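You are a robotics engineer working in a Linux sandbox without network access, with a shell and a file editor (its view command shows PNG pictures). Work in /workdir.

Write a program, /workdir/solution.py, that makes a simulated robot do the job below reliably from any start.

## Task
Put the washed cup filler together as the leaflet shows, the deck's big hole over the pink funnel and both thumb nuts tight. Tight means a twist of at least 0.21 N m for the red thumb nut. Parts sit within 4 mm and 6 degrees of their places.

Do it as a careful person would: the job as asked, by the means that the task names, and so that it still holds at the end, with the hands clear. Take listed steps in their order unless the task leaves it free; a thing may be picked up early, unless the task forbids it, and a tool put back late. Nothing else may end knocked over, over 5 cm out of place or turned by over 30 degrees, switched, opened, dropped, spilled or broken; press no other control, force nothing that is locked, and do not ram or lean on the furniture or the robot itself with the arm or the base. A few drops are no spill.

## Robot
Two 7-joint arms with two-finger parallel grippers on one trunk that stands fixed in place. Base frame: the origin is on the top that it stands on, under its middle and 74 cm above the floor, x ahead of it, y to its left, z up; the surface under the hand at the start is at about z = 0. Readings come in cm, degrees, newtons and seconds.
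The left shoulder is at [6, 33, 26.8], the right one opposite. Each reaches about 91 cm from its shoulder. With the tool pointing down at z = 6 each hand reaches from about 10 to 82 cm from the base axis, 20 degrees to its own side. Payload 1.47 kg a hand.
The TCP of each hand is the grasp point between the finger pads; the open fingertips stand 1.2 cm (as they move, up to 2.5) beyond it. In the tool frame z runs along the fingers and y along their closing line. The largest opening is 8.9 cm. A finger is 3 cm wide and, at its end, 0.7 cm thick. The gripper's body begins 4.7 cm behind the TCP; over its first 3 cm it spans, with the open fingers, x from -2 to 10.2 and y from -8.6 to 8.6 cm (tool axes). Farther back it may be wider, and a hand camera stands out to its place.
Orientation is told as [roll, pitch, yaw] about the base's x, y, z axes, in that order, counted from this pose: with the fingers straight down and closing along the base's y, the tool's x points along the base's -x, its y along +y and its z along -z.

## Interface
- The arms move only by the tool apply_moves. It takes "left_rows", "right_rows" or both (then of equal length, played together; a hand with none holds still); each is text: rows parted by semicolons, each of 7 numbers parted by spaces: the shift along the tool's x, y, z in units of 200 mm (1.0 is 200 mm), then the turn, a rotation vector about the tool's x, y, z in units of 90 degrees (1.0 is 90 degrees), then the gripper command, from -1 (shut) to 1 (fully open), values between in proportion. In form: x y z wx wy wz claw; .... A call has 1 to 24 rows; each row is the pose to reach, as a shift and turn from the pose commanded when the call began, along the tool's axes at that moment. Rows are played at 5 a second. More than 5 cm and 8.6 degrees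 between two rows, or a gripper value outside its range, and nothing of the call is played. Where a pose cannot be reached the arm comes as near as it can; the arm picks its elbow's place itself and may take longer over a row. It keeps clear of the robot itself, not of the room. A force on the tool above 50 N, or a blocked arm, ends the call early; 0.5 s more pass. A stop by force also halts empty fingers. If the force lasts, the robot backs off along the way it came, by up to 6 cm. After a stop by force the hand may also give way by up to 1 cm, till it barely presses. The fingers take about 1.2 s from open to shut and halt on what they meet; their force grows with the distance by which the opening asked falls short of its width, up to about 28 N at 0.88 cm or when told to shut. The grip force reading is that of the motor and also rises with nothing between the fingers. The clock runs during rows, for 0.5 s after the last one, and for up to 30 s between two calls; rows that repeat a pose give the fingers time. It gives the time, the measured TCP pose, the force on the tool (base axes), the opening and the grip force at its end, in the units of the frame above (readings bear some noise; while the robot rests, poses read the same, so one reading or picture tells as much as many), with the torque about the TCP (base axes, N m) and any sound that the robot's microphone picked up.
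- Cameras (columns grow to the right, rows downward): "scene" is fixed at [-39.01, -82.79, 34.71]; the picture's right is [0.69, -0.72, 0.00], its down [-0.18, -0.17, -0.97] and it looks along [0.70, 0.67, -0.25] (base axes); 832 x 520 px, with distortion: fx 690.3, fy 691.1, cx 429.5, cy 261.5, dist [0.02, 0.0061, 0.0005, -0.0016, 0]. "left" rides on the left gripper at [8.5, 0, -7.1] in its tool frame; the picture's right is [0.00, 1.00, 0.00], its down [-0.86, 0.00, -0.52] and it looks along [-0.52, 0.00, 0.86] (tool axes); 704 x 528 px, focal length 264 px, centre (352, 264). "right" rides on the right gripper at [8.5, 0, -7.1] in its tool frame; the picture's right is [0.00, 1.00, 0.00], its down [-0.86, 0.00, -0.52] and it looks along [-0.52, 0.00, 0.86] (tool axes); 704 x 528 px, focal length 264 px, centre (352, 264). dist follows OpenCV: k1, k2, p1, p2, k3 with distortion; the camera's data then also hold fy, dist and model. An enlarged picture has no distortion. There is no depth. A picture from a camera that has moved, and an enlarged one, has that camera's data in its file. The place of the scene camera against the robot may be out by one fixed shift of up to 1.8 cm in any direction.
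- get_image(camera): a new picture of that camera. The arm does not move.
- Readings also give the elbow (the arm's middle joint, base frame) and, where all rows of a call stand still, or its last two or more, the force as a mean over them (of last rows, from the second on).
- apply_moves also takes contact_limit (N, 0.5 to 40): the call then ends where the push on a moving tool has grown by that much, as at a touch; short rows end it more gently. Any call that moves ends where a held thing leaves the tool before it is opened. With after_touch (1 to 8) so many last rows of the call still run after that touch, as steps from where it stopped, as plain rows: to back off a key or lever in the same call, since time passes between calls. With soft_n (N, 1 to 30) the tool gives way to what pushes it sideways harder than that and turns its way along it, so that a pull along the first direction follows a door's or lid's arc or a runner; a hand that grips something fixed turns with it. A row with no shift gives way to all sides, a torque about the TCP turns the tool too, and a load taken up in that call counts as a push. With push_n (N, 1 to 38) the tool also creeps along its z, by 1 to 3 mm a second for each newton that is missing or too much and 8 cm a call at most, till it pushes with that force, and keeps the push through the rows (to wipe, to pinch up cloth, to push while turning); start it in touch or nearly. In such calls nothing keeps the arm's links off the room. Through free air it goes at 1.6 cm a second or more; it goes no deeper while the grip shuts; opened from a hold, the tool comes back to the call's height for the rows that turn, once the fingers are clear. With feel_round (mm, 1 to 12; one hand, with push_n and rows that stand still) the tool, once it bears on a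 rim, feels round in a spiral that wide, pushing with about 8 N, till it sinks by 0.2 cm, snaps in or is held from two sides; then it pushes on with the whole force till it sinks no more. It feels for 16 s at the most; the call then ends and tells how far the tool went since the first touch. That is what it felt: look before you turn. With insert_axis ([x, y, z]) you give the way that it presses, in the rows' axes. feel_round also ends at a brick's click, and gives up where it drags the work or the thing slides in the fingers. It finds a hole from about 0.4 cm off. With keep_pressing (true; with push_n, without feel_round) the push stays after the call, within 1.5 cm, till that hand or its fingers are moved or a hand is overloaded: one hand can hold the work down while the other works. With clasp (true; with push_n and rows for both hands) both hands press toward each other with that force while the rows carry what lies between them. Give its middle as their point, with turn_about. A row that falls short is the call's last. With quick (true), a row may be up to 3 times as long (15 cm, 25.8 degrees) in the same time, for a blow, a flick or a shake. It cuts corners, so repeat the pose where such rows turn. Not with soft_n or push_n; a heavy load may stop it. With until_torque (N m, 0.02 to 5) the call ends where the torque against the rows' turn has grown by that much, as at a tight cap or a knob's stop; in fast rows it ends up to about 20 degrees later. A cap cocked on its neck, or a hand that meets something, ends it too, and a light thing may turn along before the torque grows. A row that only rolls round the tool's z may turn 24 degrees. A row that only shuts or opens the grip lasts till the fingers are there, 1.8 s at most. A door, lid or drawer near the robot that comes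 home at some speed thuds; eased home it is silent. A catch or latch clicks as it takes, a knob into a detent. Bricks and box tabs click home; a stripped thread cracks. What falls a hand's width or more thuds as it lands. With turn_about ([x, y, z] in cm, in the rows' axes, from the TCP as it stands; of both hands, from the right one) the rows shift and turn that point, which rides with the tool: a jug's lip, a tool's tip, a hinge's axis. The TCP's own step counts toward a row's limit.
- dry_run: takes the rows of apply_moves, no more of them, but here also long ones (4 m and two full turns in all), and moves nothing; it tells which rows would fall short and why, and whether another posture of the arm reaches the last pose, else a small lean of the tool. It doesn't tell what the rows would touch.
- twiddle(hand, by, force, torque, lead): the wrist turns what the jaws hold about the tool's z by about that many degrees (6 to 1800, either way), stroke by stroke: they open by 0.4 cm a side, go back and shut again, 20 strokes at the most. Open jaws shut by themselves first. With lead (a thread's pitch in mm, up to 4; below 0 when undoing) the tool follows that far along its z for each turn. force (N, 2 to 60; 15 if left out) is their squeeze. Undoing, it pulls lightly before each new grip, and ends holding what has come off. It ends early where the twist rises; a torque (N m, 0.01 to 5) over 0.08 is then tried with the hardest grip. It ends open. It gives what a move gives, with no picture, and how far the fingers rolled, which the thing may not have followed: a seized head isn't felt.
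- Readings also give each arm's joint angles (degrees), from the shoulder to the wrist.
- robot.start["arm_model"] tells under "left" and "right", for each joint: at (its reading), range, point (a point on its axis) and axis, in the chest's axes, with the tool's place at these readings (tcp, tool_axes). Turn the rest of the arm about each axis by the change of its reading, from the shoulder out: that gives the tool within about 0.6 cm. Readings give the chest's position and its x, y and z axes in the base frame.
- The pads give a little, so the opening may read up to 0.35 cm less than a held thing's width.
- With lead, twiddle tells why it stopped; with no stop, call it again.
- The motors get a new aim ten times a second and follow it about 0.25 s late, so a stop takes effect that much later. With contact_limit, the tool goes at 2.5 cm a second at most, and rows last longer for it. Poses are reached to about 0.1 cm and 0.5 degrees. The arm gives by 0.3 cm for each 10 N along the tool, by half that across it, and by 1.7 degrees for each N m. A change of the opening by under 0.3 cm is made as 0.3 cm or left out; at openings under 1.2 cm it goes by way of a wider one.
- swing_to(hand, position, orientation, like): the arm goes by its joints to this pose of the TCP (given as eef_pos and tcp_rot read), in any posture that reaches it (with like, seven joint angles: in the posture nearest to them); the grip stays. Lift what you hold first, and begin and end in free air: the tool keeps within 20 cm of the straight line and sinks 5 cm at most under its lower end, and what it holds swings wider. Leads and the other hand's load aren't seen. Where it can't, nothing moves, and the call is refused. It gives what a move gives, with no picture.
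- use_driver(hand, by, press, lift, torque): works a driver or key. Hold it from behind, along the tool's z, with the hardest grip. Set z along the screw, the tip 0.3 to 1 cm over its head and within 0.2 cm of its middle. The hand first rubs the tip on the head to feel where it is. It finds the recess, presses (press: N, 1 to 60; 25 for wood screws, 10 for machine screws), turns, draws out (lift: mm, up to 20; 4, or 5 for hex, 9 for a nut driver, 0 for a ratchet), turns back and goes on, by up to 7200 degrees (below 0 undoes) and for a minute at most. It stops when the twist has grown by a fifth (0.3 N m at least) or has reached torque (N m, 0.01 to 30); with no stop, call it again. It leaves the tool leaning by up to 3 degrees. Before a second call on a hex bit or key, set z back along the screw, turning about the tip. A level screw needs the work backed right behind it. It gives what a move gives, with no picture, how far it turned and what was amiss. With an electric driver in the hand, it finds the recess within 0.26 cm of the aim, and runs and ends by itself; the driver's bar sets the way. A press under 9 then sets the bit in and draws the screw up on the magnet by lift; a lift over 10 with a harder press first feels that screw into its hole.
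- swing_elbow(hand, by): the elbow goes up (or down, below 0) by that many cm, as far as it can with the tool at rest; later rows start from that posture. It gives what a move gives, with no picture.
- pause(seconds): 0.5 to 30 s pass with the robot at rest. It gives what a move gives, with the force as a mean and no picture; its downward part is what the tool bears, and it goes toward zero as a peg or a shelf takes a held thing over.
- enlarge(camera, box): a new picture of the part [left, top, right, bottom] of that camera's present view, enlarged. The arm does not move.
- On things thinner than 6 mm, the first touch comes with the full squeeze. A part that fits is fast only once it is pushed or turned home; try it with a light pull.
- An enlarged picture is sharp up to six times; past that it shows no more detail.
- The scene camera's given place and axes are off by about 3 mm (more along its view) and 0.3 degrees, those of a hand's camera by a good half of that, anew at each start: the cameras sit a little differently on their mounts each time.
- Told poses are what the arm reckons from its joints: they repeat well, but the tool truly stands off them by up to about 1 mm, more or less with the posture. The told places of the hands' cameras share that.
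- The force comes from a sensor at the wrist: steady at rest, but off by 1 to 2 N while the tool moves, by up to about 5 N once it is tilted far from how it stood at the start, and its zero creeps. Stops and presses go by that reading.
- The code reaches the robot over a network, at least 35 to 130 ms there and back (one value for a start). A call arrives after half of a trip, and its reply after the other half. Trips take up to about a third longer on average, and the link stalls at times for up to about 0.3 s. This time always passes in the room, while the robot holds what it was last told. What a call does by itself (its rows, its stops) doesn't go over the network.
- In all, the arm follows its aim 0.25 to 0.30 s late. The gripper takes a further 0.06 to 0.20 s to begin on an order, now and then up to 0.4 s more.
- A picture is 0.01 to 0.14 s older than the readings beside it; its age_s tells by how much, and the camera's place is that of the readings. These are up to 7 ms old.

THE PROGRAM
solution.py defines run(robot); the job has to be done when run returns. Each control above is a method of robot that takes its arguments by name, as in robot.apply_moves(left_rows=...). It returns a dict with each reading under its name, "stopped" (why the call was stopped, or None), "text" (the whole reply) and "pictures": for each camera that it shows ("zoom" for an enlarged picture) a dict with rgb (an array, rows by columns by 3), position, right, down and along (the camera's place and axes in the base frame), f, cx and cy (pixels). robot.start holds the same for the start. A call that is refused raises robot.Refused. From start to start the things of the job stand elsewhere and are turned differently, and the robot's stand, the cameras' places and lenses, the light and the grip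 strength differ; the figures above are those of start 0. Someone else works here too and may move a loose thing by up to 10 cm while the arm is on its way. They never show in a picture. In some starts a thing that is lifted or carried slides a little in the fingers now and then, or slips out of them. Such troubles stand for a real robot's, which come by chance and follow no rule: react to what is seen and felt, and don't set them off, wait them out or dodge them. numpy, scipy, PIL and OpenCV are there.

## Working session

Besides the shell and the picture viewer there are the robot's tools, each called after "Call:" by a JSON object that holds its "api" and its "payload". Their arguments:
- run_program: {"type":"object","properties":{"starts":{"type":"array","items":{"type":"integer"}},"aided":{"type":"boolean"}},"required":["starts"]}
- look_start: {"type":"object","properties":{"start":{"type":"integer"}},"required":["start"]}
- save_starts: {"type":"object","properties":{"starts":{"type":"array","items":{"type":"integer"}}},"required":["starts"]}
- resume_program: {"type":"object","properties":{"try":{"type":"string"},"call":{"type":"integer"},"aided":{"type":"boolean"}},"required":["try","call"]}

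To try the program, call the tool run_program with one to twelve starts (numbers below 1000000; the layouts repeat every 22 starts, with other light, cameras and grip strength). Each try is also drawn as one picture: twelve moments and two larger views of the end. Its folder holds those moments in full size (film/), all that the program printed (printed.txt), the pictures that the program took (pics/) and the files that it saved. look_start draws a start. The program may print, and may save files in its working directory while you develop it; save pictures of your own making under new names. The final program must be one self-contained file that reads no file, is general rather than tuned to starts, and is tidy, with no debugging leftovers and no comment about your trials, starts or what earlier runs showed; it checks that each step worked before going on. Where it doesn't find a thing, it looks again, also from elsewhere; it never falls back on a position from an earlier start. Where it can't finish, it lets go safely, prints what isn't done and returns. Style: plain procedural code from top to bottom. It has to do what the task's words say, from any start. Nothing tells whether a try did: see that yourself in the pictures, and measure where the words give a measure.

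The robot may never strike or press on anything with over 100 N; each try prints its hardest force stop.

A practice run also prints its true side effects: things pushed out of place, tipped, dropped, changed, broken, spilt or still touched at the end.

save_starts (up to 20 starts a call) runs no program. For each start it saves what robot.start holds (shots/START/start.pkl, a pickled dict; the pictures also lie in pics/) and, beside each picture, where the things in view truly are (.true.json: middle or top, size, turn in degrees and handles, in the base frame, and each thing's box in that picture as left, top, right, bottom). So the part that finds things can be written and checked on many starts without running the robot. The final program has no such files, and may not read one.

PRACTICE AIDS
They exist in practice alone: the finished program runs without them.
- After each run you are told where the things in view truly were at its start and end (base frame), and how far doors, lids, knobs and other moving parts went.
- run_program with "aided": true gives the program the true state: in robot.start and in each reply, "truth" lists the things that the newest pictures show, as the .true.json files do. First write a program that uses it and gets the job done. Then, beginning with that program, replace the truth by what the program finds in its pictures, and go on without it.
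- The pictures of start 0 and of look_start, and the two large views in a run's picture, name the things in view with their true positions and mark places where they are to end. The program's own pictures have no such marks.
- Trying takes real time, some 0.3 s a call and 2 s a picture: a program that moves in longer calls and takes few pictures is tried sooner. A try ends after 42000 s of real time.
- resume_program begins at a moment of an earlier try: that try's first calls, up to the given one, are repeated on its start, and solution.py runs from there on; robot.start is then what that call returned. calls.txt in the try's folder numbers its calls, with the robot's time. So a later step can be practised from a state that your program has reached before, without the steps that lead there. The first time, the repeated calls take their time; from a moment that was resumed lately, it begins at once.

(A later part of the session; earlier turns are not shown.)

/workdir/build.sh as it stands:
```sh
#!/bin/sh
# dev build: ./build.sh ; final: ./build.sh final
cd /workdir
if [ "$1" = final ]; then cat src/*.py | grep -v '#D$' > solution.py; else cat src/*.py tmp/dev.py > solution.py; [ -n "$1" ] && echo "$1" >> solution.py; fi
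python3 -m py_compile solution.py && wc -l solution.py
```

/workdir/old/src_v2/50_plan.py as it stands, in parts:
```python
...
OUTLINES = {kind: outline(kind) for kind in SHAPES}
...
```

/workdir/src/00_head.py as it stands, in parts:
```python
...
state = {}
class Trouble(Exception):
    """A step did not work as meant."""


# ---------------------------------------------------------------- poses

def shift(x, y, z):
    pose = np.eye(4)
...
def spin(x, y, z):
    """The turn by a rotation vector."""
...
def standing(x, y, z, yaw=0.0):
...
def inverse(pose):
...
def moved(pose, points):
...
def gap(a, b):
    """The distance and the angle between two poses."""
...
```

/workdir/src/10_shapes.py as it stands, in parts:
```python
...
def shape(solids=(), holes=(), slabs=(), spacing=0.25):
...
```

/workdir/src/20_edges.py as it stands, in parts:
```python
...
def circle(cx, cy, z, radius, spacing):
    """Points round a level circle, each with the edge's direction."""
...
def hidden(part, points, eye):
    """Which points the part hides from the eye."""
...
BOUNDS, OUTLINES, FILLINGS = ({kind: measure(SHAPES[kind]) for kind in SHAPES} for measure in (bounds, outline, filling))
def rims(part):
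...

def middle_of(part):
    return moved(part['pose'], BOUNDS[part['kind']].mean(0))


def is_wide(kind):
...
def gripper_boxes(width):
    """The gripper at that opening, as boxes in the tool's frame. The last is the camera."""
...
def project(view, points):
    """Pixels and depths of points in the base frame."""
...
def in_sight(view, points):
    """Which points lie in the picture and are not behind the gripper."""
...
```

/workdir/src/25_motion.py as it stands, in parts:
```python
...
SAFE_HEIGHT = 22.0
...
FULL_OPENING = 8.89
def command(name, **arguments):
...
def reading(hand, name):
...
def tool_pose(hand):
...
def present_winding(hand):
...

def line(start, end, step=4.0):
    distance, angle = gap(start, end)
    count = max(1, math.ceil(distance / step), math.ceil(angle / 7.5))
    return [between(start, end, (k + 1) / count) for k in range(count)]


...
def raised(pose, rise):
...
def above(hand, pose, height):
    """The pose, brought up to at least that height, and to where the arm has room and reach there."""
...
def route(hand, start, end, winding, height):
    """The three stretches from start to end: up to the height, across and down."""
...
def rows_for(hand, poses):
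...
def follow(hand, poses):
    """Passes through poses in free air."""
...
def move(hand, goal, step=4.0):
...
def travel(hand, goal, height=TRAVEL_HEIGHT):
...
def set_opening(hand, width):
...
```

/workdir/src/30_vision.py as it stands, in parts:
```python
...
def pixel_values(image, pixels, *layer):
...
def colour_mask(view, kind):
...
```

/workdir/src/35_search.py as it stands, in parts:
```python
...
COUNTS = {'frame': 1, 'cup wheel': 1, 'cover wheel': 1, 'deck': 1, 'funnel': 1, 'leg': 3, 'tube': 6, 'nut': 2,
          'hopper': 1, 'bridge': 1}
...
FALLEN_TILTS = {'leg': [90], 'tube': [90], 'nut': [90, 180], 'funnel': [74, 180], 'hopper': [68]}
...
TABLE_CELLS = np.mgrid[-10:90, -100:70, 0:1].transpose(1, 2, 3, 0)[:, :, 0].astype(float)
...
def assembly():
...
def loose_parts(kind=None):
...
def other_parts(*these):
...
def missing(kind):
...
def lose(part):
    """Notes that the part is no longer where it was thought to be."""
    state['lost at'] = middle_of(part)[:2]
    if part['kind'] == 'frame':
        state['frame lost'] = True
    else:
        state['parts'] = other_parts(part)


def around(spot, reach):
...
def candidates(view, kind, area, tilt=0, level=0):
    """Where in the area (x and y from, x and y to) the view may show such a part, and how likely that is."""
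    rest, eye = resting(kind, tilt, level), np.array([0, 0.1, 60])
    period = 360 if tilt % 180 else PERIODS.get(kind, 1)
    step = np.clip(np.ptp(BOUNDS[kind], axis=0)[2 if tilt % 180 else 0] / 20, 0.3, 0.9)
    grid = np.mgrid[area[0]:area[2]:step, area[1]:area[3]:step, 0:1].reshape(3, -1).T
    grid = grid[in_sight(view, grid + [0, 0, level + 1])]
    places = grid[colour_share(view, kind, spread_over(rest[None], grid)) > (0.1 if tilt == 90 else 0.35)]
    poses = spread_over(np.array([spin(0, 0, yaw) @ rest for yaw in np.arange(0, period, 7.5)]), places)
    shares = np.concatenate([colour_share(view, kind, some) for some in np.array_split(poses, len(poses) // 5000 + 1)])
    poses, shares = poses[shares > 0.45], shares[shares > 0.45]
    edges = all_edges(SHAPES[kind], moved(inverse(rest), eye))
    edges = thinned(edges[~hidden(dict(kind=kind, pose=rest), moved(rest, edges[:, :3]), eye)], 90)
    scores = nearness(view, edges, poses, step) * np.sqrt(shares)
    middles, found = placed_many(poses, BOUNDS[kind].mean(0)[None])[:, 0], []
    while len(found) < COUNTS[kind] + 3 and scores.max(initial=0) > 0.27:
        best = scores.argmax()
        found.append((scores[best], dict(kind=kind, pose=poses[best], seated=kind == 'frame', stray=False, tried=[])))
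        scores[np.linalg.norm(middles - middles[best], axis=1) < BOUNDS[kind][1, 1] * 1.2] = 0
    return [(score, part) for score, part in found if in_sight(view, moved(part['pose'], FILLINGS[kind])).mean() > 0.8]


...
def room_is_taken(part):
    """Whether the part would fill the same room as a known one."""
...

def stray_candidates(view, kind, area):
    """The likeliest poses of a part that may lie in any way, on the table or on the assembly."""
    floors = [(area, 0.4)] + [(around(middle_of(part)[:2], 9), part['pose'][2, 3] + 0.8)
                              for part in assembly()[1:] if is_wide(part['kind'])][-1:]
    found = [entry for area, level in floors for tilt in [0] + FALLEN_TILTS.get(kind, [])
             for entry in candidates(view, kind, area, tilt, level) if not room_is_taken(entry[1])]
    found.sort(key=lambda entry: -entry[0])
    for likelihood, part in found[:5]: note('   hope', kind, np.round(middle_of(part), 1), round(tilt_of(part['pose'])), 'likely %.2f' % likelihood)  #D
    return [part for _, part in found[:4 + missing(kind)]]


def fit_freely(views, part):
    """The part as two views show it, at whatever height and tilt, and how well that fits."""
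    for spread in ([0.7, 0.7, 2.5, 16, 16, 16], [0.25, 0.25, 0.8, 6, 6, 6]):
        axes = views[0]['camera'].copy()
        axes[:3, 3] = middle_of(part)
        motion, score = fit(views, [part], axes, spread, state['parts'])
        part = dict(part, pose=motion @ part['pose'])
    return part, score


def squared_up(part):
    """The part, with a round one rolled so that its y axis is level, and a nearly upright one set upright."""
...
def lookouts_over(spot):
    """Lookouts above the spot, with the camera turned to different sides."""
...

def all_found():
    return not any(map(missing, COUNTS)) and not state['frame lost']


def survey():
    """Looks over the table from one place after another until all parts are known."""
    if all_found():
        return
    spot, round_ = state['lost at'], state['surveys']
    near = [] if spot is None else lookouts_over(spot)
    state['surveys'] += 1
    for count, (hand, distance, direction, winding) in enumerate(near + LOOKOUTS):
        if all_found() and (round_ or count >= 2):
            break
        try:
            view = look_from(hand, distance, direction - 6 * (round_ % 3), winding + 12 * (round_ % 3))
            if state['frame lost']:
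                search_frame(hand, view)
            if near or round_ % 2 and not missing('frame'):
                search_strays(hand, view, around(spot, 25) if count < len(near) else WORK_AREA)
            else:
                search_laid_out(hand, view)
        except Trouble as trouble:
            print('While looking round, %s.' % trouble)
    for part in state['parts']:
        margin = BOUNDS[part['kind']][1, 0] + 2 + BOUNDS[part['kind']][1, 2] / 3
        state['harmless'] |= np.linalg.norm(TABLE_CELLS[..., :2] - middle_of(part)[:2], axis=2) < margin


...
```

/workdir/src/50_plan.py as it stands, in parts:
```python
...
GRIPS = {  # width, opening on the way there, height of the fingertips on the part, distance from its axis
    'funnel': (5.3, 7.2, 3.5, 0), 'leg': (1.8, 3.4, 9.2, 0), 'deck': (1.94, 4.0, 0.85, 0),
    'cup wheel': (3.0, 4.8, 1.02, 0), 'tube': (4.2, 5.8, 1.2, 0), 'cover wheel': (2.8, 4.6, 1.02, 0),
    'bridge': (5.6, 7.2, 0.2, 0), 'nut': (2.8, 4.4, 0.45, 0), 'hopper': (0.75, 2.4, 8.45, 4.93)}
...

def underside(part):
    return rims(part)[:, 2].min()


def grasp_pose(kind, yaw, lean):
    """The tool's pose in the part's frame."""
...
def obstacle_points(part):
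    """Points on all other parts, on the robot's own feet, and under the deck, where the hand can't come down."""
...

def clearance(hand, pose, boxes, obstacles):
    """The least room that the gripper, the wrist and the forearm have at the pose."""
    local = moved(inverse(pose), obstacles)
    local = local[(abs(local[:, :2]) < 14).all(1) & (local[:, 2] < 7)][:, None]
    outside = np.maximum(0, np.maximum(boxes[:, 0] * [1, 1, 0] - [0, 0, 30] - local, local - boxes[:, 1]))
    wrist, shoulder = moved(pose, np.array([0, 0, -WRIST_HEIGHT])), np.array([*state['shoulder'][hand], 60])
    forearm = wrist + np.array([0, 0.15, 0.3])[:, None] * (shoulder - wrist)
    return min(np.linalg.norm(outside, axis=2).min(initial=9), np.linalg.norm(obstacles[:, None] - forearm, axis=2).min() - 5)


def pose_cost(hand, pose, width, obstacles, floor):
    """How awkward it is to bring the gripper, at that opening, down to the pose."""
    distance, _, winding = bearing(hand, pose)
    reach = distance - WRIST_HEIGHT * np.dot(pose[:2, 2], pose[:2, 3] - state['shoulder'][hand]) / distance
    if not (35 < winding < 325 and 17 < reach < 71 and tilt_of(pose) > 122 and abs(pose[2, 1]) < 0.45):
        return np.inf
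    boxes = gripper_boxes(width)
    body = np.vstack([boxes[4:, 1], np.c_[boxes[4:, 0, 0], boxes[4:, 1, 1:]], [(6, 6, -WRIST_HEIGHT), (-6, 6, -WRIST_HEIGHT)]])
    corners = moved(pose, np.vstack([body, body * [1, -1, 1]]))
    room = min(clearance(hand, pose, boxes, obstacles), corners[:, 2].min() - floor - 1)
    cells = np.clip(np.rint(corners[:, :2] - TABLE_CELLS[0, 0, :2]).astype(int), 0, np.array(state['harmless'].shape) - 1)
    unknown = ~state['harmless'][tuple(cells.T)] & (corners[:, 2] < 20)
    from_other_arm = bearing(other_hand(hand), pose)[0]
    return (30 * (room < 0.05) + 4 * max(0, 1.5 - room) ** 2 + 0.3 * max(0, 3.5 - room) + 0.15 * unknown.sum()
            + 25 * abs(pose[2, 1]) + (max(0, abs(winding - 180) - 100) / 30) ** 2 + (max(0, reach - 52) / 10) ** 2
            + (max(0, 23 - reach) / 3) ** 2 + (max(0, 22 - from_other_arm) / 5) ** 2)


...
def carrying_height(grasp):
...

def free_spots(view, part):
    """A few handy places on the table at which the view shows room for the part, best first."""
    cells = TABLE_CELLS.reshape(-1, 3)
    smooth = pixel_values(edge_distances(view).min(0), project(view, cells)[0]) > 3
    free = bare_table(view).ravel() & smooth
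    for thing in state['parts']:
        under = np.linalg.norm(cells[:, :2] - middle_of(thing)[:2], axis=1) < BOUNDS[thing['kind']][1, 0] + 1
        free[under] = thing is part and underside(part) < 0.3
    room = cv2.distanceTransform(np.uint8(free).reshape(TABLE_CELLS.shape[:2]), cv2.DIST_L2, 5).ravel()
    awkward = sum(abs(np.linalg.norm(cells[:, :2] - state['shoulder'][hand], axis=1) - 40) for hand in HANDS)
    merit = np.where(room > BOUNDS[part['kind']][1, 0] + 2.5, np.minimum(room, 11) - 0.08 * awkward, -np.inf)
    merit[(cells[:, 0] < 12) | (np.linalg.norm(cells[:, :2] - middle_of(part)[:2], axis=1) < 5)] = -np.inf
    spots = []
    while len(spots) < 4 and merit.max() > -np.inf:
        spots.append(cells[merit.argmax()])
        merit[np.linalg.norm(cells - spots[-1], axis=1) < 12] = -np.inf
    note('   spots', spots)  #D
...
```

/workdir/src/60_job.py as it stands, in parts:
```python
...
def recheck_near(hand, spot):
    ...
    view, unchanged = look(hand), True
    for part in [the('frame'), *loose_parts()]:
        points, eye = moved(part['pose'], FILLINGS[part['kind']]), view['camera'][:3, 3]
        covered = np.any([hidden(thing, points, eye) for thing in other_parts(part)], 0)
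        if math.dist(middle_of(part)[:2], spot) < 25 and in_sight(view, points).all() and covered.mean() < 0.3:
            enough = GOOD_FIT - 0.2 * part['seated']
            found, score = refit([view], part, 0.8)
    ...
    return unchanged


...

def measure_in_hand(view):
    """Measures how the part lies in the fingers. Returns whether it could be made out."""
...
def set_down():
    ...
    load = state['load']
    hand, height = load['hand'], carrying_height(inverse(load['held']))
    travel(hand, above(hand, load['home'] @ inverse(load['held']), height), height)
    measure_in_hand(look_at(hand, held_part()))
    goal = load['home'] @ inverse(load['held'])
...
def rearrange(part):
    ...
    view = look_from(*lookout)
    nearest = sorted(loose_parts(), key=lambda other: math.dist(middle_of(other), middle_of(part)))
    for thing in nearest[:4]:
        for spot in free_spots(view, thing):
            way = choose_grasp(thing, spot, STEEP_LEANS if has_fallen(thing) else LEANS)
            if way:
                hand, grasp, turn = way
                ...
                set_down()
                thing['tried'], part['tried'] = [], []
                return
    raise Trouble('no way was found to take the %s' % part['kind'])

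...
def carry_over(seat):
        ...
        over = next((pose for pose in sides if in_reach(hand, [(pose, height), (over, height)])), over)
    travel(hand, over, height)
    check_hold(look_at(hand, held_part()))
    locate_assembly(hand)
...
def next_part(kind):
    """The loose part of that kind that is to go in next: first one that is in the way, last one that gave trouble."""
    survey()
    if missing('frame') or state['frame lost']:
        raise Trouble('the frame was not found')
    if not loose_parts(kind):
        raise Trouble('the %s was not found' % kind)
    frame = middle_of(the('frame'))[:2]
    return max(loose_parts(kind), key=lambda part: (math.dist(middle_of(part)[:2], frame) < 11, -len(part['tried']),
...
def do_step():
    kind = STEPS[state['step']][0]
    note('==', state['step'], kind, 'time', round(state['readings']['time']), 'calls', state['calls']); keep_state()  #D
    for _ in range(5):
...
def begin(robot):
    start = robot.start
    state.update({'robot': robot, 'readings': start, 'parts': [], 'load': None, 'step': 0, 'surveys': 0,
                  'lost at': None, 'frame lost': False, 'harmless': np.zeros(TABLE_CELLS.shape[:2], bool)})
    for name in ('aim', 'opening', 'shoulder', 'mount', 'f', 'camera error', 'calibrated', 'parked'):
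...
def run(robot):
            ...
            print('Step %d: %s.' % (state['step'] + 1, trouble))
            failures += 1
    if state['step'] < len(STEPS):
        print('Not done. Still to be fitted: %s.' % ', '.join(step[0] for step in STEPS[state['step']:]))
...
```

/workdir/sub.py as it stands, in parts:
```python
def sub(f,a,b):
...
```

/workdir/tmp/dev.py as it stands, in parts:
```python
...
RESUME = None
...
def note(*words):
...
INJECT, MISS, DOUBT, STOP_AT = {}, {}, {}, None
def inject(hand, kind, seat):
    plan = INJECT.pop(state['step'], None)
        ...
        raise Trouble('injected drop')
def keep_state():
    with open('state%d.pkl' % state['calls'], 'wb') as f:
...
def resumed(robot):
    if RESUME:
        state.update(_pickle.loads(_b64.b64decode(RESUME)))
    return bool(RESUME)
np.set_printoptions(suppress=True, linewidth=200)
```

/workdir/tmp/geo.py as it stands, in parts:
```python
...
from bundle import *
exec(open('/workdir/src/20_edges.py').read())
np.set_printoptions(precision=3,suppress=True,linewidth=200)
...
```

View /workdir/tmp/m.png

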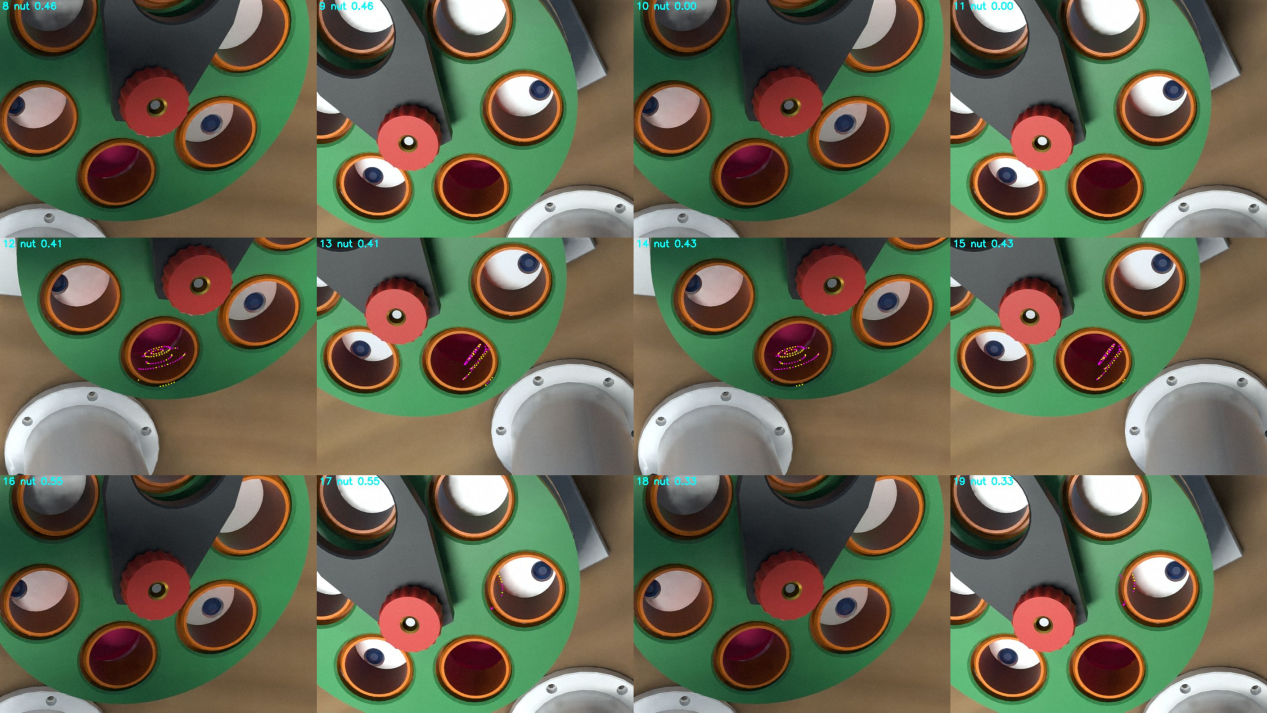

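```bash
cd /workdir/runs; for d in 0*; do if [ -f $d/log.txt ]; then n=$(grep -c "^==" $d/log.txt); echo "## $d steps $n: $(grep -c 'left the tool' $d/log.txt)"; grep -B4 "stopped: .*left the tool" $d/log.txt | grep -v "hope\|stray" | cut -c1-210 | head -12; fi; done
```

```text
## 013_start0 steps 5: 1
grasp right cost 1.7 lean 0 pick [ 60.  78. 288.] put [ 24.  38. 288.] yaw 110
[v61]   before grasp [18.12 25.85  1.18] moved [0.12 0.  ] fit 0.96
   width 1.76 28.1 [-0.2, -0.1, 0.2]
   lifted 1.76 [-0.2, 0.1, -0.7]
   stopped: stopped in row 14 (right hand): the held thing left the tool; the commanded pose is now the measured one [-0.5, 0.0, -0.2]
## 014_start1 steps 16: 0
## 014_start10 steps 13: 1
   dry run: [array([ 12.,  -6., 164.]), array([34., 46., 57.])] 14 right hand would fall short: row 10, 11, 12, 13, 14 (row 10: the arm would meet the robot's body; short by 1.7 cm and 98.0 degrees; another pos
   dry run: [array([ 12., -10., 230.]), array([34., 46., 57.])] 14 right hand would fall short: row 11, 12, 13, 14 (row 11: the arm would meet the robot's body; short by 2.7 cm and 90.0 degrees; another posture
grasp right cost 7.8 lean 26 pick [ 12.  -4. 316.] put [ 34.  46. 237.] yaw 170
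[v74]   before grasp [ 17.45 -34.42   0.  ] moved [0.03 0.  ] fit 1.00
   stopped: stopped in row 1 (right hand): the held thing left the tool; the commanded pose is now the measured one [0.1, -0.2, 1.9]
## 015_start0 steps 0: 0
## 016_start0 steps 4: 0
## 016_start3 steps 4: 0
## 016_start4 steps 4: 0
## 016_start6 steps 3: 0
## 017_start0 steps 17: 0
## 017_start1 steps 18: 2
grasp right cost 7.3 lean 0 pick [ 42.  28. 298.] put [ 42.  28. 298.] yaw 90 j3 -7.9
[v147]   before grasp [ 43.16 -13.13  18.68] moved [0.05 0.  ] fit 0.94
   width 2.84 28.0 [3.9, 0.4, -0.1]
[v148]   in hand [-0.08  0.05  0.03] [ 0.1  1.  -0. ] fit 0.93 2.84
   stopped: stopped in row 5 (right hand): the held thing left the tool; the commanded pose is now the measured  [0.3, 0.0, -0.2] [43.2, -13.16, 24.56]
## 017_start2 steps 17: 0
## 017_start6 steps 19: 0
## 017_start7 steps 8: 2
[v28][v29][v30][v31]   before grasp [23.44  5.73  1.2 ] moved [0.07 0.  ] fit 0.97
   width 1.81 27.4 [0.6, -0.2, 0.0]
[v32]   in hand [-0.16  0.03  0.08] [ 0.1  0.5 -0. ] fit 0.96 1.81
   heard thud 133.2
   stopped: stopped in row 16 (right hand): the held thing left the tool; the commanded pose is now the measured [0.6, 0.1, 0.0] [33.65, -32.88, 33.82]
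## 017_start8 steps 17: 0
## 018_start7 steps 19: 2
grasp right cost 0.9 lean 0 pick [ 40. -71. 109.] 180 put [ 27.  -0. 180.] 180 yaw 180 j3 -13.0
[v105]   before grasp [ 18.73 -70.72  -0.  ] moved [0.06 0.12] fit 0.93
   width 5.59 27.2 [0.9, -0.7, 0.5]
   heard thud 491.4
   stopped: stopped in row 15 (right hand): the held thing left the tool; the commanded pose is now the measured [0.7, -0.8, 0.0] [34.72, -42.31, 24.53]
## 019_start7 steps 1: 0
## 020_start7 steps 1: 0
## 021_start7 steps 8: 3
grasp right cost 0.2 lean 0 pick [ 52. -42. 248.] 180 put [ 36.  43. 243.] 180 yaw 160 j3 -9.7
[v28]   before grasp [ 49.39 -69.41  -0.  ] moved [0.06 0.  ] fit 0.69
   width 0.68 27.6 [1.3, -0.9, 0.9]
   heard thud 743.2
   stopped: stopped in row 7 (right hand): the held thing left the tool; the commanded pose is now the measured  [1.1, -1.0, 1.2] [49.24, -57.02, 32.88]
--
[v1359]   before grasp [34.07 -4.07  0.  ] moved [0.05 0.  ] fit 0.82
   width 2.83 28.0 [1.8, -0.7, 1.6]
[v1360]   in hand [0.   0.04 0.02] [-0.2 -0.   0. ] fit 0.94 2.83
   heard thud 2156.5
   stopped: stopped in row 14 (right hand): the held thing left the tool; the commanded pose is now the measured [1.6, -0.9, 1.6] [39.09, -11.07, 18.47]
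```

```bash
cd /workdir; cat tmp/slides.py; for r in 016 017 018; do python3 tmp/slides.py $r | cut -c1-200 | head -40; done; rm -f runs/021_start7/v[1-9]*; rm -rf runs/021_start7/pics
```

```text
import re,sys,glob,numpy as np
np.set_printoptions(precision=2,suppress=True,linewidth=200)
num=r'\[([-\d. e]+)\]'
from collections import defaultdict
first=defaultdict(list); chk=defaultdict(list); loc=defaultdict(list)
for d in sorted(glob.glob(f'/workdir/runs/{sys.argv[1]}_start*')):
    seq=[];kind=None
    for l in open(d+'/log.txt'):
        m=re.search(r'== (\d+) (.*) time',l)
        if m: kind=m.group(2); seq=[]; step=m.group(1)
        m=re.search(r'in hand '+num+' '+num+r' fit ([\d.]+)',l)
        if m:
            v=np.array((m.group(1)+' '+m.group(2)).split(),float); seq.append(v)
            if len(seq)==1: first[kind].append(np.r_[v,float(m.group(3))])
            dv=v-seq[0] if len(seq)==2 else v*(len(seq)>2)
            if abs(dv[:3]).max()>0.14 or abs(dv[3:]).max()>1.8: print(d[-10:],step,kind,len(seq),dv,m.group(3))
        m=re.search(r'check '+num+' '+num+r' fit ([\d.]+)',l)
        if m: chk[kind].append(np.array((m.group(1)+' '+m.group(2)+' '+m.group(3)).split(),float))
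for name,D in(('first',first),('check',chk)):
    for k,v in D.items(): v=np.array(v); print(name,k,len(v),'mean',v.mean(0),'maxabs',abs(v[:,:6]).max(0),'minfit',v[:,6].min())
017_start0 1 leg 2 [-0.03 -0.01  0.19  0.1   0.5  -0.  ] 0.93
017_start0 2 leg 2 [ 0.21 -0.01 -0.05 -0.3  -0.8   0.1 ] 0.89
017_start0 2 leg 3 [-0.33  0.    0.28 -0.4   1.3   0.  ] 0.86
017_start1 2 leg 2 [-0.17 -0.02  0.13  0.2   0.5   0.  ] 0.95
017_start1 3 leg 2 [-0.24  0.    0.19  0.3   0.8  -0.1 ] 0.91
017_start1 12 cover wheel 4 [ 0.06  0.02 -0.02  0.1  -2.3  -0.1 ] 0.91
017_start6 2 leg 3 [-0.26 -0.03  0.2  -0.    0.5   0.  ] 0.91
017_start7 2 leg 3 [-0.22  0.04  0.15 -0.    0.2   1.  ] 0.89
017_start8 2 leg 2 [-0.15 -0.01  0.1   0.1   0.2  -0.1 ] 0.95
first funnel 6 mean [ 0.02 -0.01 -0.01  0.05 -0.1   0.05  0.89] maxabs [0.08 0.04 0.04 0.1  0.2  0.3 ] minfit 0.88
first leg 18 mean [-0.18  0.01  0.13  0.03  0.82 -0.01  0.94] maxabs [0.38 0.06 0.22 0.8  1.8  0.1 ] minfit 0.91
first deck 5 mean [ 0.   -0.01 -0.05  0.1  -0.02 -0.2   0.93] maxabs [0.06 0.04 0.11 0.2  0.2  0.4 ] minfit 0.92
first cup wheel 5 mean [ 0.01 -0.   -0.03 -0.04  0.08 -0.02  0.94] maxabs [0.04 0.04 0.07 0.2  0.2  0.3 ] minfit 0.92
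first tube 29 mean [-0.01  0.03  0.02  0.03  0.12  0.01  0.96] maxabs [0.09 0.09 0.1  0.3  0.5  0.9 ] minfit 0.9
first cover wheel 4 mean [ 0.    0.04  0.    0.    0.1  -0.12  0.92] maxabs [0.04 0.09 0.02 0.1  0.2  0.3 ] minfit 0.91
first bridge 4 mean [-0.01  0.04 -0.03 -0.05  0.15  0.15  0.89] maxabs [0.1  0.08 0.07 0.2  0.4  0.2 ] minfit 0.86
first nut 9 mean [ 0.11  0.02 -0.11 -0.01  1.22  0.    0.95] maxabs [0.2  0.1  0.19 0.2  1.5  0.  ] minfit 0.93
first hopper 3 mean [ 0.01  0.06 -0.03  0.1   0.    0.    0.87] maxabs [0.03 0.08 0.05 0.2  0.2  0.  ] minfit 0.86
check funnel 6 mean [ 0.04  0.01  0.03  0.12 -0.08  0.    0.97] maxabs [0.09 0.07 0.09 0.2  0.2  0.  ] minfit 0.96
check leg 17 mean [-0.01  0.01 -0.09  0.   -0.03  0.    0.97] maxabs [0.11 0.09 0.17 0.7  0.6  0.  ] minfit 0.89
check deck 5 mean [-0.    0.01  0.1  -0.06 -0.02  0.    0.89] maxabs [0.02 0.05 0.12 0.1  0.1  0.4 ] minfit 0.87
check cup wheel 5 mean [ 0.02 -0.02  0.11 -0.08 -0.06  0.06  0.91] maxabs [0.05 0.1  0.13 0.1  0.1  0.3 ] minfit 0.88
check tube 29 mean [ 0.01 -0.    0.04  0.03  0.1   0.    0.98] maxabs [0.1  0.1  0.09 2.1  2.   0.  ] minfit 0.9
check cover wheel 4 mean [ 0.1   0.04  0.07  0.   -0.07  0.08  0.92] maxabs [0.18 0.14 0.08 0.2  0.3  0.4 ] minfit 0.91
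check bridge 4 mean [ 0.04 -0.01  0.04 -0.02 -0.08 -0.03  0.92] maxabs [0.16 0.03 0.05 0.3  0.4  0.2 ] minfit 0.89
check nut 8 mean [ 0.1   0.04  0.18 -0.31 -0.61  0.    0.93] maxabs [0.35 0.24 0.26 1.7  1.1  0.  ] minfit 0.91
check hopper 3 mean [ 0.03 -0.02  0.07 -0.1   0.    0.    0.89] maxabs [0.06 0.05 0.08 0.2  0.   0.  ] minfit 0.89
018_start7 10 tube 2 [ 0.    0.05  0.15 -0.2   0.    0.  ] 0.95
018_start7 14 nut 8 [-0.13  0.02 -0.31  0.1  -1.1  -0.  ] 0.95
018_start7 15 nut 2 [0.   0.05 0.18 0.   0.   0.  ] 0.91
018_start7 16 hopper 2 [-0.05 -0.03 -0.43  0.5   0.4   0.4 ] 0.84
first funnel 1 mean [ 0.   -0.05 -0.04  0.6   0.    0.2   0.94] maxabs [0.   0.05 0.04 0.6  0.   0.2 ] minfit 0.94
first leg 3 mean [ 0.   -0.   -0.01  0.07  0.   -0.03  0.91] maxabs [0.   0.03 0.07 0.3  0.   0.1 ] minfit 0.88
first deck 1 mean [-0.07 -0.02 -0.01  0.    0.   -0.1   0.91] maxabs [0.07 0.02 0.01 0.   0.   0.1 ] minfit 0.91
first cup wheel 1 mean [ 0.02  0.05  0.05  0.    0.1  -0.2   0.9 ] maxabs [0.02 0.05 0.05 0.   0.1  0.2 ] minfit 0.9
first tube 6 mean [ 0.   -0.   -0.03 -0.05  0.   -0.07  0.93] maxabs [0.   0.04 0.06 0.2  0.   0.4 ] minfit 0.92
first cover wheel 1 mean [-0.04  0.    0.    0.1  -0.1   0.    0.87] maxabs [0.04 0.   0.   0.1  0.1  0.  ] minfit 0.87
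first bridge 1 mean [ 0.    0.06 -0.07  0.2   0.    0.3   0.91] maxabs [0.   0.06 0.07 0.2  0.   0.3 ] minfit 0.91
first nut 3 mean [ 0.   -0.03 -0.04  0.13  0.    0.    0.92] maxabs [0.   0.07 0.08 0.4  0.   0.  ] minfit 0.92
first hopper 1 mean [ 0.07  0.07  0.43 -0.7  -0.3  -0.4   0.86] maxabs [0.07 0.07 0.43 0.7  0.3  0.4 ] minfit 0.86
check funnel 1 mean [-0.09 -0.09  0.01  0.1  -0.2   0.    0.96] maxabs [0.09 0.09 0.01 0.1  0.2  0.  ] minfit 0.96
check leg 3 mean [-0.05  0.   -0.05  0.03 -0.07  0.    0.95] maxabs [0.09 0.01 0.07 0.1  0.1  0.  ] minfit 0.92
check deck 1 mean [ 0.05  0.    0.03 -0.2  -0.2  -0.4   0.88] maxabs [0.05 0.   0.03 0.2  0.2  0.4 ] minfit 0.88
check cup wheel 1 mean [ 0.12 -0.04  0.03 -0.1  -0.2   0.3   0.92] maxabs [0.12 0.04 0.03 0.1  0.2  0.3 ] minfit 0.92
check tube 6 mean [-0.03  0.04 -0.02  0.23  0.2   0.    0.96] maxabs [0.06 0.17 0.04 1.7  1.4  0.  ] minfit 0.94
check cover wheel 1 mean [-0.03 -0.04  0.02  0.1   0.    0.    0.91] maxabs [0.03 0.04 0.02 0.1  0.   0.  ] minfit 0.91
check bridge 1 mean [ 0.02 -0.01  0.03 -0.2   0.2   0.    0.88] maxabs [0.02 0.01 0.03 0.2  0.2  0.  ] minfit 0.88
check nut 2 mean [ 0.01  0.07  0.17  0.15 -0.45  0.    0.92] maxabs [0.07 0.1  0.2  0.2  0.6  0.  ] minfit 0.92
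check hopper 1 mean [-0.01 -0.05  0.06 -0.2   0.1   0.    0.9 ] maxabs [0.01 0.05 0.06 0.2  0.1  0.  ] minfit 0.9Traceback (most recent call last):
  File "/workdir/tmp/slides.py", line 16, in <module>
    if abs(dv[:3]).max()>0.14 or abs(dv[3:]).max()>1.8: print(d[-10:],step,kind,len(seq),dv,m.group(3))
                                                                      ^^^^
NameError: name 'step' is not defined
```

```bash
cd /workdir; grep -h "TROUBLE" runs/01[3-8]*/log.txt | cut -c1-90 | sort | uniq -c | sort -rn | head -20; cat > tmp/hm.py <<'E'
import sys,pickle,glob,cv2,numpy as np
ims=[]
for d in sys.argv[1:]:
    f=sorted(glob.glob(d+'/state*.pkl'),key=lambda s:int(s.split('state')[-1][:-4]))[1]
    s=pickle.load(open(f,'rb'))
    h=s['harmless']; im=cv2.resize(np.uint8(h)*200,None,fx=3,fy=3,interpolation=0)[...,None].repeat(3,2).copy()
    for p in s['parts']:
        x,y=p['pose'][:2,3]; cv2.circle(im,(int((y+100)*3),int((x+10)*3)),8 if p['kind']=='frame' else 3,(0,0,255),-1)
    ims.append(im[::-1,::-1])
while len(ims)%2: ims.append(ims[0]*0)
cv2.imwrite('/workdir/tmp/m.png',np.vstack([np.hstack(ims[i:i+2]) for i in range(0,len(ims),2)]))
E
python3 tmp/hm.py runs/017_start{0,1,2,6,8} runs/018_start7
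```

```text
      6 TROUBLE no way was found to take the bridge to its place
      5 TROUBLE the hand touched something on its way to the tube
      4 TROUBLE the leg was not found
      3 TROUBLE the left arm did not get where it was sent (out of reach)
      2 TROUBLE the tube is no longer where it was seen
      2 TROUBLE something near the tube has been moved
      1 TROUBLE the tube was no longer where it had been seen
      1 TROUBLE the right arm did not get where it was sent (stopped in row 5 (right hand): the he
      1 TROUBLE the right arm did not get where it was sent (stopped in row 16 (right hand): the h
      1 TROUBLE the right arm did not get where it was sent (stopped in row 15 (right hand): the h
      1 TROUBLE the nut was not found
      1 TROUBLE the nut does not sit in its place
      1 TROUBLE the nut does not go into its place
      1 TROUBLE the leg was no longer where it had been seen
      1 TROUBLE the fingers missed the tube
      1 TROUBLE no way was found to take the nut to its placeTraceback (most recent call last):
  File "/workdir/tmp/hm.py", line 6, in <module>
    h=s['harmless']; im=cv2.resize(np.uint8(h)*200,None,fx=3,fy=3,interpolation=0)[...,None].repeat(3,2).copy()
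      ~^^^^^^^^^^^^
KeyError: 'harmless'
```

View /workdir/tmp/m.png

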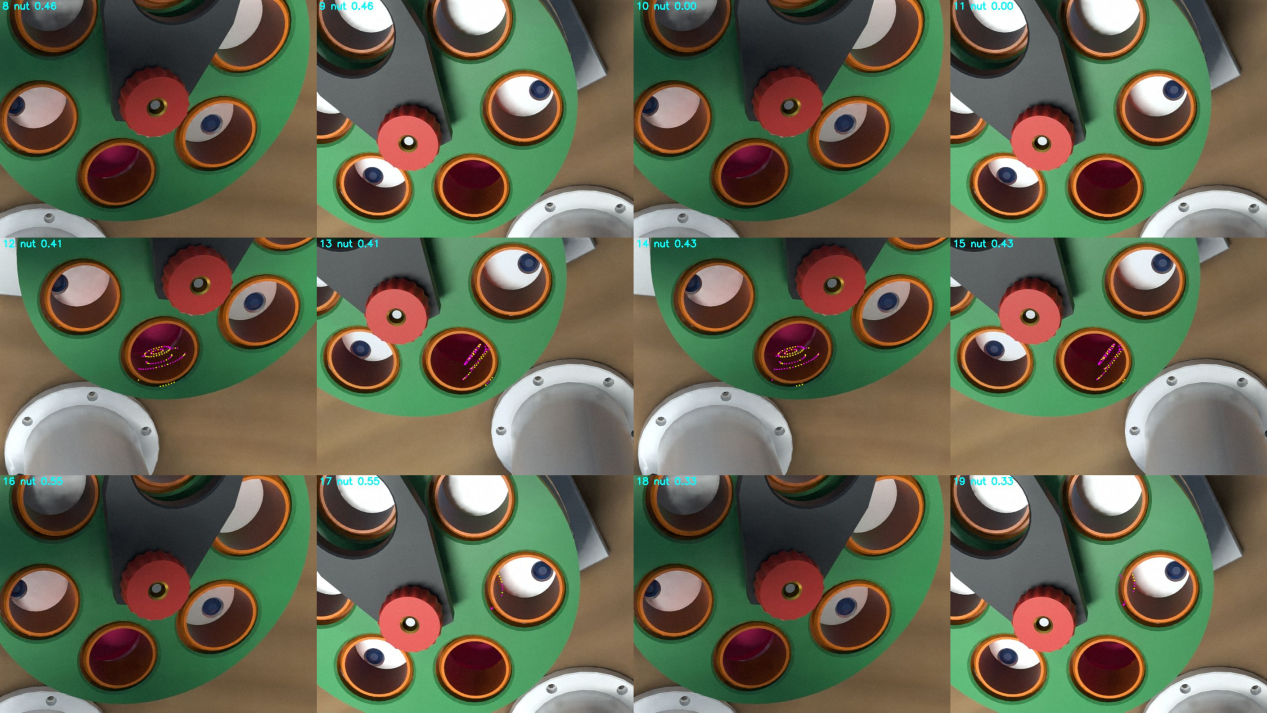

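```bash
cd /workdir; python3 tmp/hm.py runs/018_start7 runs/021_start7; cp tmp/m.png tmp/m1.png; ls runs/018_start7/pics | head -8; python3 - <<'E'
import cv2,glob,json,numpy as np
fs=[]
for f in sorted(glob.glob('/workdir/runs/018_start7/pics/*zoom*.png'))[:60]:
    j=json.load(open(f[:-4]+'.json'))
    if j['f']<300: fs.append(f)
ims=[cv2.resize(cv2.imread(f),(510,382)) for f in fs[:2]]
m=cv2.imread('/workdir/tmp/m1.png')
cv2.imwrite('/workdir/tmp/m.png',np.vstack([m,np.hstack(ims)]))
E
```

```text
000_left.json
000_left.png
000_right.json
000_right.png
000_scene.json
000_scene.png
007_zoom.json
007_zoom.png
```

View /workdir/tmp/m.png

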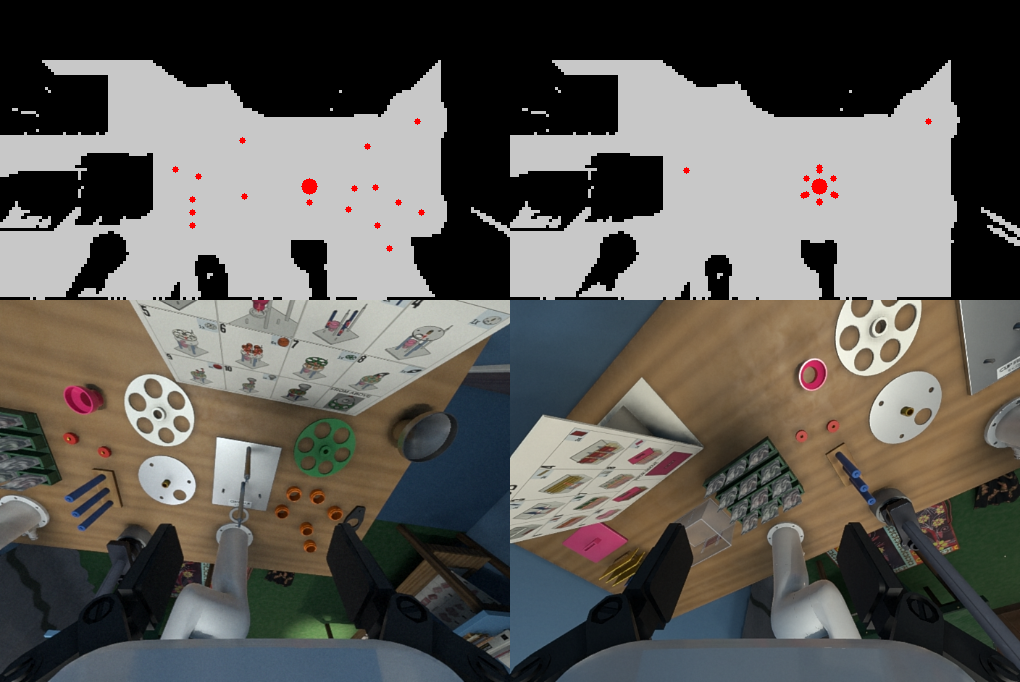

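```bash
cd /workdir; cp -r src old/src_v3; cat sub.py; cat > tmp/e1.py <<'E'
import sys; sys.path.insert(0,'/workdir')
from sub import sub
P,J,S='src/50_plan.py','src/60_job.py','src/35_search.py'
sub(P,'''    cells = np.clip(np.rint(corners[:, :2] - TABLE_CELLS[0, 0, :2]).astype(int), 0, np.array(state['harmless'].shape) - 1)
    unknown = ~state['harmless'][tuple(cells.T)] & (corners[:, 2] < 20)
''','''    unknown = ~state['harmless'][cells_under(corners)] & (corners[:, 2] < 20)
''')
sub(P,'''def clearance(hand''','''def cells_under(points):
    cells = np.rint(points[:, :2] - TABLE_CELLS[0, 0, :2]).astype(int)
    return tuple(np.clip(cells, 0, np.array(TABLE_CELLS.shape[:2]) - 1).T)


def clearance(hand''')
sub(P,'''def free_spots(''','''def height_map(part):
    """How high the other things may stand on each cell of the table or within 4 cm of it."""
    unknown = cv2.morphologyEx(np.uint8(~state['harmless']), cv2.MORPH_OPEN, np.ones((3, 3)))
    heights, points = np.where(unknown, SAFE_HEIGHT, 2.0), obstacle_points(part)
    np.maximum.at(heights, cells_under(points), points[:, 2])
    return cv2.dilate(heights, cv2.getStructuringElement(cv2.MORPH_ELLIPSE, (9, 9)))


def low_way(hand, part, held, goal):
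    """The way on which the held part gets to the tool's goal, no higher over the table than the things on it call for."""
    start, heights = state['aim'][hand], height_map(part)
    level = raised(goal, min(0, start[2, 3] - goal[2, 3]))
    way = [start, *sum(route(hand, start, level, present_winding(hand), 0), [])]
    corners = gripper_boxes(GRIPS[part['kind']][0])[:, [[0, 0, 1], [0, 1, 1], [1, 0, 1], [1, 1, 1]], [0, 1, 2]]
    body = np.vstack([moved(held, OUTLINES[part['kind']]), corners.reshape(-1, 3)])
    needs = [pose[2, 3] + (heights[cells_under(moved(pose, body))] + 2.5 - moved(pose, body)[:, 2]).max() for pose in way]
    needs = [start[2, 3], *np.minimum(np.maximum(needs[:-1], needs[1:]), carrying_height(inverse(held))), goal[2, 3]]
    levels = np.minimum(np.maximum.accumulate(needs), np.maximum.accumulate(needs[::-1])[::-1])[1:-1]
    poses = [start]
    for pose in [raised(end, z - end[2, 3]) for *ends, z in zip(way, way[1:], levels) for end in ends] + [goal]:
        if max(gap(poses[-1], pose)) > 0.05:
            poses += line(poses[-1], pose, 4.1, 7.9)
    note('   way', ' '.join('%.0f' % moved(pose @ held, OUTLINES[part['kind']])[:, 2].min() for pose in poses))  #D
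    return poses[1:]


def free_spots(''')
sub('src/25_motion.py','''def line(start, end, step=4.0):
    distance, angle = gap(start, end)
    count = max(1, math.ceil(distance / step), math.ceil(angle / 7.5))''','''def line(start, end, step=4.0):
    distance, angle = gap(start, end)
    count = max(1, math.ceil(distance / step - 1e-6), math.ceil(angle / 7.81))''')
sub(P,'line(poses[-1], pose, 4.1, 7.9)','line(poses[-1], pose)')
sub(J,'''def measure_in_hand(view):''','''def carry(goal):
    load = state['load']
    follow(load['hand'], low_way(load['hand'], load['part'], load['held'], goal))


def measure_in_hand(view):''')
sub(J,'''    hand, height = load['hand'], carrying_height(inverse(load['held']))
    travel(hand, above(hand, load['home'] @ inverse(load['held']), height), height)
    measure_in_hand''','''    hand = load['hand']
    carry(raised(load['home'], 4.5) @ inverse(load['held']))
    measure_in_hand''')
sub(J,'''    travel(hand, over, height)
    check_hold''','''    carry(over)
    check_hold''')
E
python3 tmp/e1.py
```

```text
def sub(f,a,b):
    f='/workdir/src/'+f if '/' not in f else f
    s=open(f).read(); assert s.count(a)==1,(f,a,s.count(a)); open(f,'w').write(s.replace(a,b))
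```

```bash
cd /workdir; cat > tmp/e2.py <<'E'
import sys; sys.path.insert(0,'/workdir')
from sub import sub
P,J,S='src/50_plan.py','src/60_job.py','src/35_search.py'
sub(P,'''    start, heights = state['aim'][hand], height_map(part)
    level = raised(goal, min(0, start[2, 3] - goal[2, 3]))
    way = [start, *sum(route(hand, start, level, present_winding(hand), 0), [])]
''','''    start, heights, highest = state['aim'][hand], height_map(part), carrying_height(inverse(held))
    way = [start, *sum(route(hand, start, goal, present_winding(hand), highest), [])]
''')
sub(P,"np.maximum(needs[:-1], needs[1:]), carrying_height(inverse(held)))","np.maximum(needs[:-1], needs[1:]), highest)")
sub(S,'''    state['lost at'] = middle_of(part)[:2]
    if part''','''    state['lost'].append(part)
    if part''')
sub(S,'''    return [part for _, part in found[:4 + missing(kind)]]
''','''    last_known = [part for part in state['lost'] if part['kind'] == kind and underside(part) < SAFE_HEIGHT - 1.5]
    return [part for _, part in found[:4 + missing(kind)]] + last_known[-1:]
''')
sub(S,'''def stray_candidates(view, kind, area):''','''def in_the_open(view, part, others):
    """Which points within the part the view should show, were it not for the part itself."""
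    points, eye = moved(part['pose'], FILLINGS[part['kind']]), view['camera'][:3, 3]
    return in_sight(view, points) & ~np.any([hidden(thing, points, eye) for thing in others], 0)


def shows_colour(view, part):
    """Whether much of the part would be in the open, and the view has its colour there."""
    shown = moved(part['pose'], FILLINGS[part['kind']])[in_the_open(view, part, state['parts'])]
    return len(shown) > 15 and pixel_values(colour_mask(view, part['kind']), project(view, shown)[0]).mean() > 0.6


def stray_candidates(view, kind, area):''')
sub(S,'''    floors = [(area, 0.4)] + [(around(middle_of(part)[:2], 9), part['pose'][2, 3] + 0.8)
                              for part in assembly()[1:] if is_wide(part['kind'])][-1:]
    found = [entry for area, level in floors for tilt in [0] + FALLEN_TILTS.get(kind, [])
             for entry in candidates(view, kind, area, tilt, level) if not room_is_taken(entry[1])]
''','''    floors = [(area, 0.4)] + [(around(middle_of(part)[:2], 9), part['pose'][2, 3] + 0.8)
                              for part in assembly()[1:] if is_wide(part['kind']) or part['kind'] == 'bridge'][-2:]
    found = [(likelihood, part) for area, level in floors for tilt in [0] + FALLEN_TILTS.get(kind, [])
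             for likelihood, part in candidates(view, kind, area, tilt, level)
             if not room_is_taken(part) and in_the_open(view, part, state['parts']).mean() > 0.3]
''')
sub(S,'''    return part, score


def squared_up''','''    return part, score * all(shows_colour(view, part) for view in views)


def squared_up''')
sub(S,'''    spot, round_ = state['lost at'], state['surveys']
    near = [] if spot is None else lookouts_over(spot)
    state['surveys'] += 1
''','''    spot = middle_of(state['lost'][-1])[:2] if state['lost'] else None
    near, round_ = [] if spot is None else lookouts_over(spot), state['surveys']
    state['surveys'], state['surveyed for'] = round_ + 1, len(state['lost'])
''')
sub(S,'''    if all_found():
        return
    spot''','''    spot''')
sub(J,'''        points, eye = moved(part['pose'], FILLINGS[part['kind']]), view['camera'][:3, 3]
        covered = np.any([hidden(thing, points, eye) for thing in other_parts(part)], 0)
        if math.dist(middle_of(part)[:2], spot) < 25 and in_sight(view, points).all() and covered.mean() < 0.3:
''','''        near = math.dist(middle_of(part)[:2], spot) < 25 and in_sight(view, moved(part['pose'], FILLINGS[part['kind']])).all()
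        if near and in_the_open(view, part, other_parts(part)).mean() > 0.7:
''')
sub(J,'''    nearest = sorted(loose_parts(), key=lambda other: math.dist(middle_of(other), middle_of(part)))
    for thing in nearest[:4]:
''','''    nearest = sorted(loose_parts(), key=lambda other: math.dist(middle_of(other), middle_of(part)))
    neighbours = [other for other in nearest[1:4] if not other.get('moved aside')
                  and math.dist(middle_of(other), middle_of(part)) < 12 + BOUNDS[other['kind']][1, 0]]
    for thing in [part, *neighbours]:
''')
sub(J,'''                thing['tried'], part['tried'] = [], []
                return
''','''                thing['tried'], thing['moved aside'], part['tried'] = [], thing is not part, []
                return
    lose(part)
''')
sub(J,'''    survey()
    if missing('frame') or state['frame lost']:
        raise Trouble('the frame was not found')
    if not loose_parts(kind):
        raise Trouble('the %s was not found' % kind)
''','''    if len(state['lost']) > state['surveyed for'] and not all_found():
        survey()
    for attempt in range(4):
        wanted = 'frame' if missing('frame') or state['frame lost'] else None if loose_parts(kind) else kind
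        if wanted and attempt == 3:
            raise NotFound('the %s was not found' % wanted)
        if wanted:
            survey()
''')
sub('src/00_head.py','''    """A step did not work as meant."""
''','''    """A step did not work as meant."""


class NotFound(Trouble):
    """A part is nowhere to be seen."""
''')
sub(J,"""'surveys': 0,
                  'lost at': None, 'frame lost'""","""'surveys': 0, 'lost': [],
                  'surveyed for': -1, 'frame lost'""")
sub(J,"            failures += 1\n","            failures += 8 if isinstance(trouble, NotFound) else 1\n")
sub(P,'''def underside(part):
    return rims(part)[:, 2].min()


''','')
sub('src/20_edges.py','''def middle_of(part):''','''def underside(part):
    return rims(part)[:, 2].min()


def middle_of(part):''')
E
python3 tmp/e2.py; ./build.sh
```

```text
1650 solution.py
```

```bash
cd /workdir; cat > tmp/e3.py <<'E'
import sys; sys.path.insert(0,'/workdir')
from sub import sub
P,J,S='src/50_plan.py','src/60_job.py','src/35_search.py'
sub(S,'''    spot = middle_of(state['lost'][-1])[:2] if state['lost'] else None
''','''    lost = [part for part in state['lost'] if is_wanted(part['kind'])]
    spot = middle_of(lost[-1])[:2] if lost else None
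''')
sub(S,'''def all_found():
    return not any(map(missing, COUNTS)) and not state['frame lost']
''','''def is_wanted(kind):
    return missing(kind) > 0 or kind == 'frame' and state['frame lost']


def all_found():
    return not any(map(is_wanted, COUNTS))
''')
sub(J,"'frame' if missing('frame') or state['frame lost'] else None","'frame' if is_wanted('frame') else None")
sub(S,"stray=False, tried=[])","stray=False, aside=False, tried=[])")
sub(J,"not other.get('moved aside')","not other['aside']")
sub(J,"thing['moved aside']","thing['aside']")
sub(J,"keep_state()  #D","keep_state(); shove()  #D")
D='tmp/dev.py'
s=open(D).read()
a=s.index('def inject'); b=s.index('def keep_state')
s=s[:a]+'''SHOVE = {}
def shove():
    for kind, dx, dy, yaw in SHOVE.pop(state['step'], []):
        group = assembly() if kind == 'frame' else loose_parts(kind)[:1]
        m = group[0]['pose'] @ standing(dx, dy, 0, yaw) @ inverse(group[0]['pose'])
        for part in group: part['pose'] = m @ part['pose']
def inject(hand, kind, seat):
    plan = INJECT.pop(state['step'], None)
    if plan:
        share, tilt = plan
        held = state['load']['held']; height = carrying_height(inverse(held))
        way = low_way(hand, state['load']['part'], held, above(hand, seat @ inverse(held), height))
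        k = int(len(way) * share)
        if tilt:
            follow(hand, way[:k]); move(hand, state['aim'][hand] @ spin(0, tilt, 0)); set_opening(hand, GRIPS[kind][0] + 2)
        else:
            first = max(0, k - 6); follow(hand, way[:first]); some = way[first:k + 4]
            rows = rows_for(hand, some)[hand + '_rows'].split('; ')
            claw = 2 * (GRIPS[kind][0] + 2) / FULL_OPENING - 1
            rows = [r if i < k - first - 2 else r.rsplit(' ', 1)[0] + ' %.4f' % claw for i, r in enumerate(rows)]
            command('apply_moves', **{hand + '_rows': '; '.join(rows)}); state['aim'][hand] = tool_pose(hand)
            set_opening(hand, GRIPS[kind][0] + 2)
        set_opening(hand, 0)
        note('INJECTED', plan, reading(hand, 'eef_pos'))
        raise Trouble('injected drop')
'''+s[b:]
s=s.replace("""        state.update(_pickle.loads(_b64.b64decode(RESUME)))
""","""        state.update(_pickle.loads(_b64.b64decode(RESUME)))
        state['surveyed for'] = max(0, state['surveyed for'])
        for p in state['parts']: p.setdefault('aside', False)
""")
open(D,'w').write(s)
E
python3 tmp/e3.py; ./build.sh "INJECT={0:(0.25,0),1:(0.35,0)}; STOP_AT=4"
```

```text
1669 solution.py
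```

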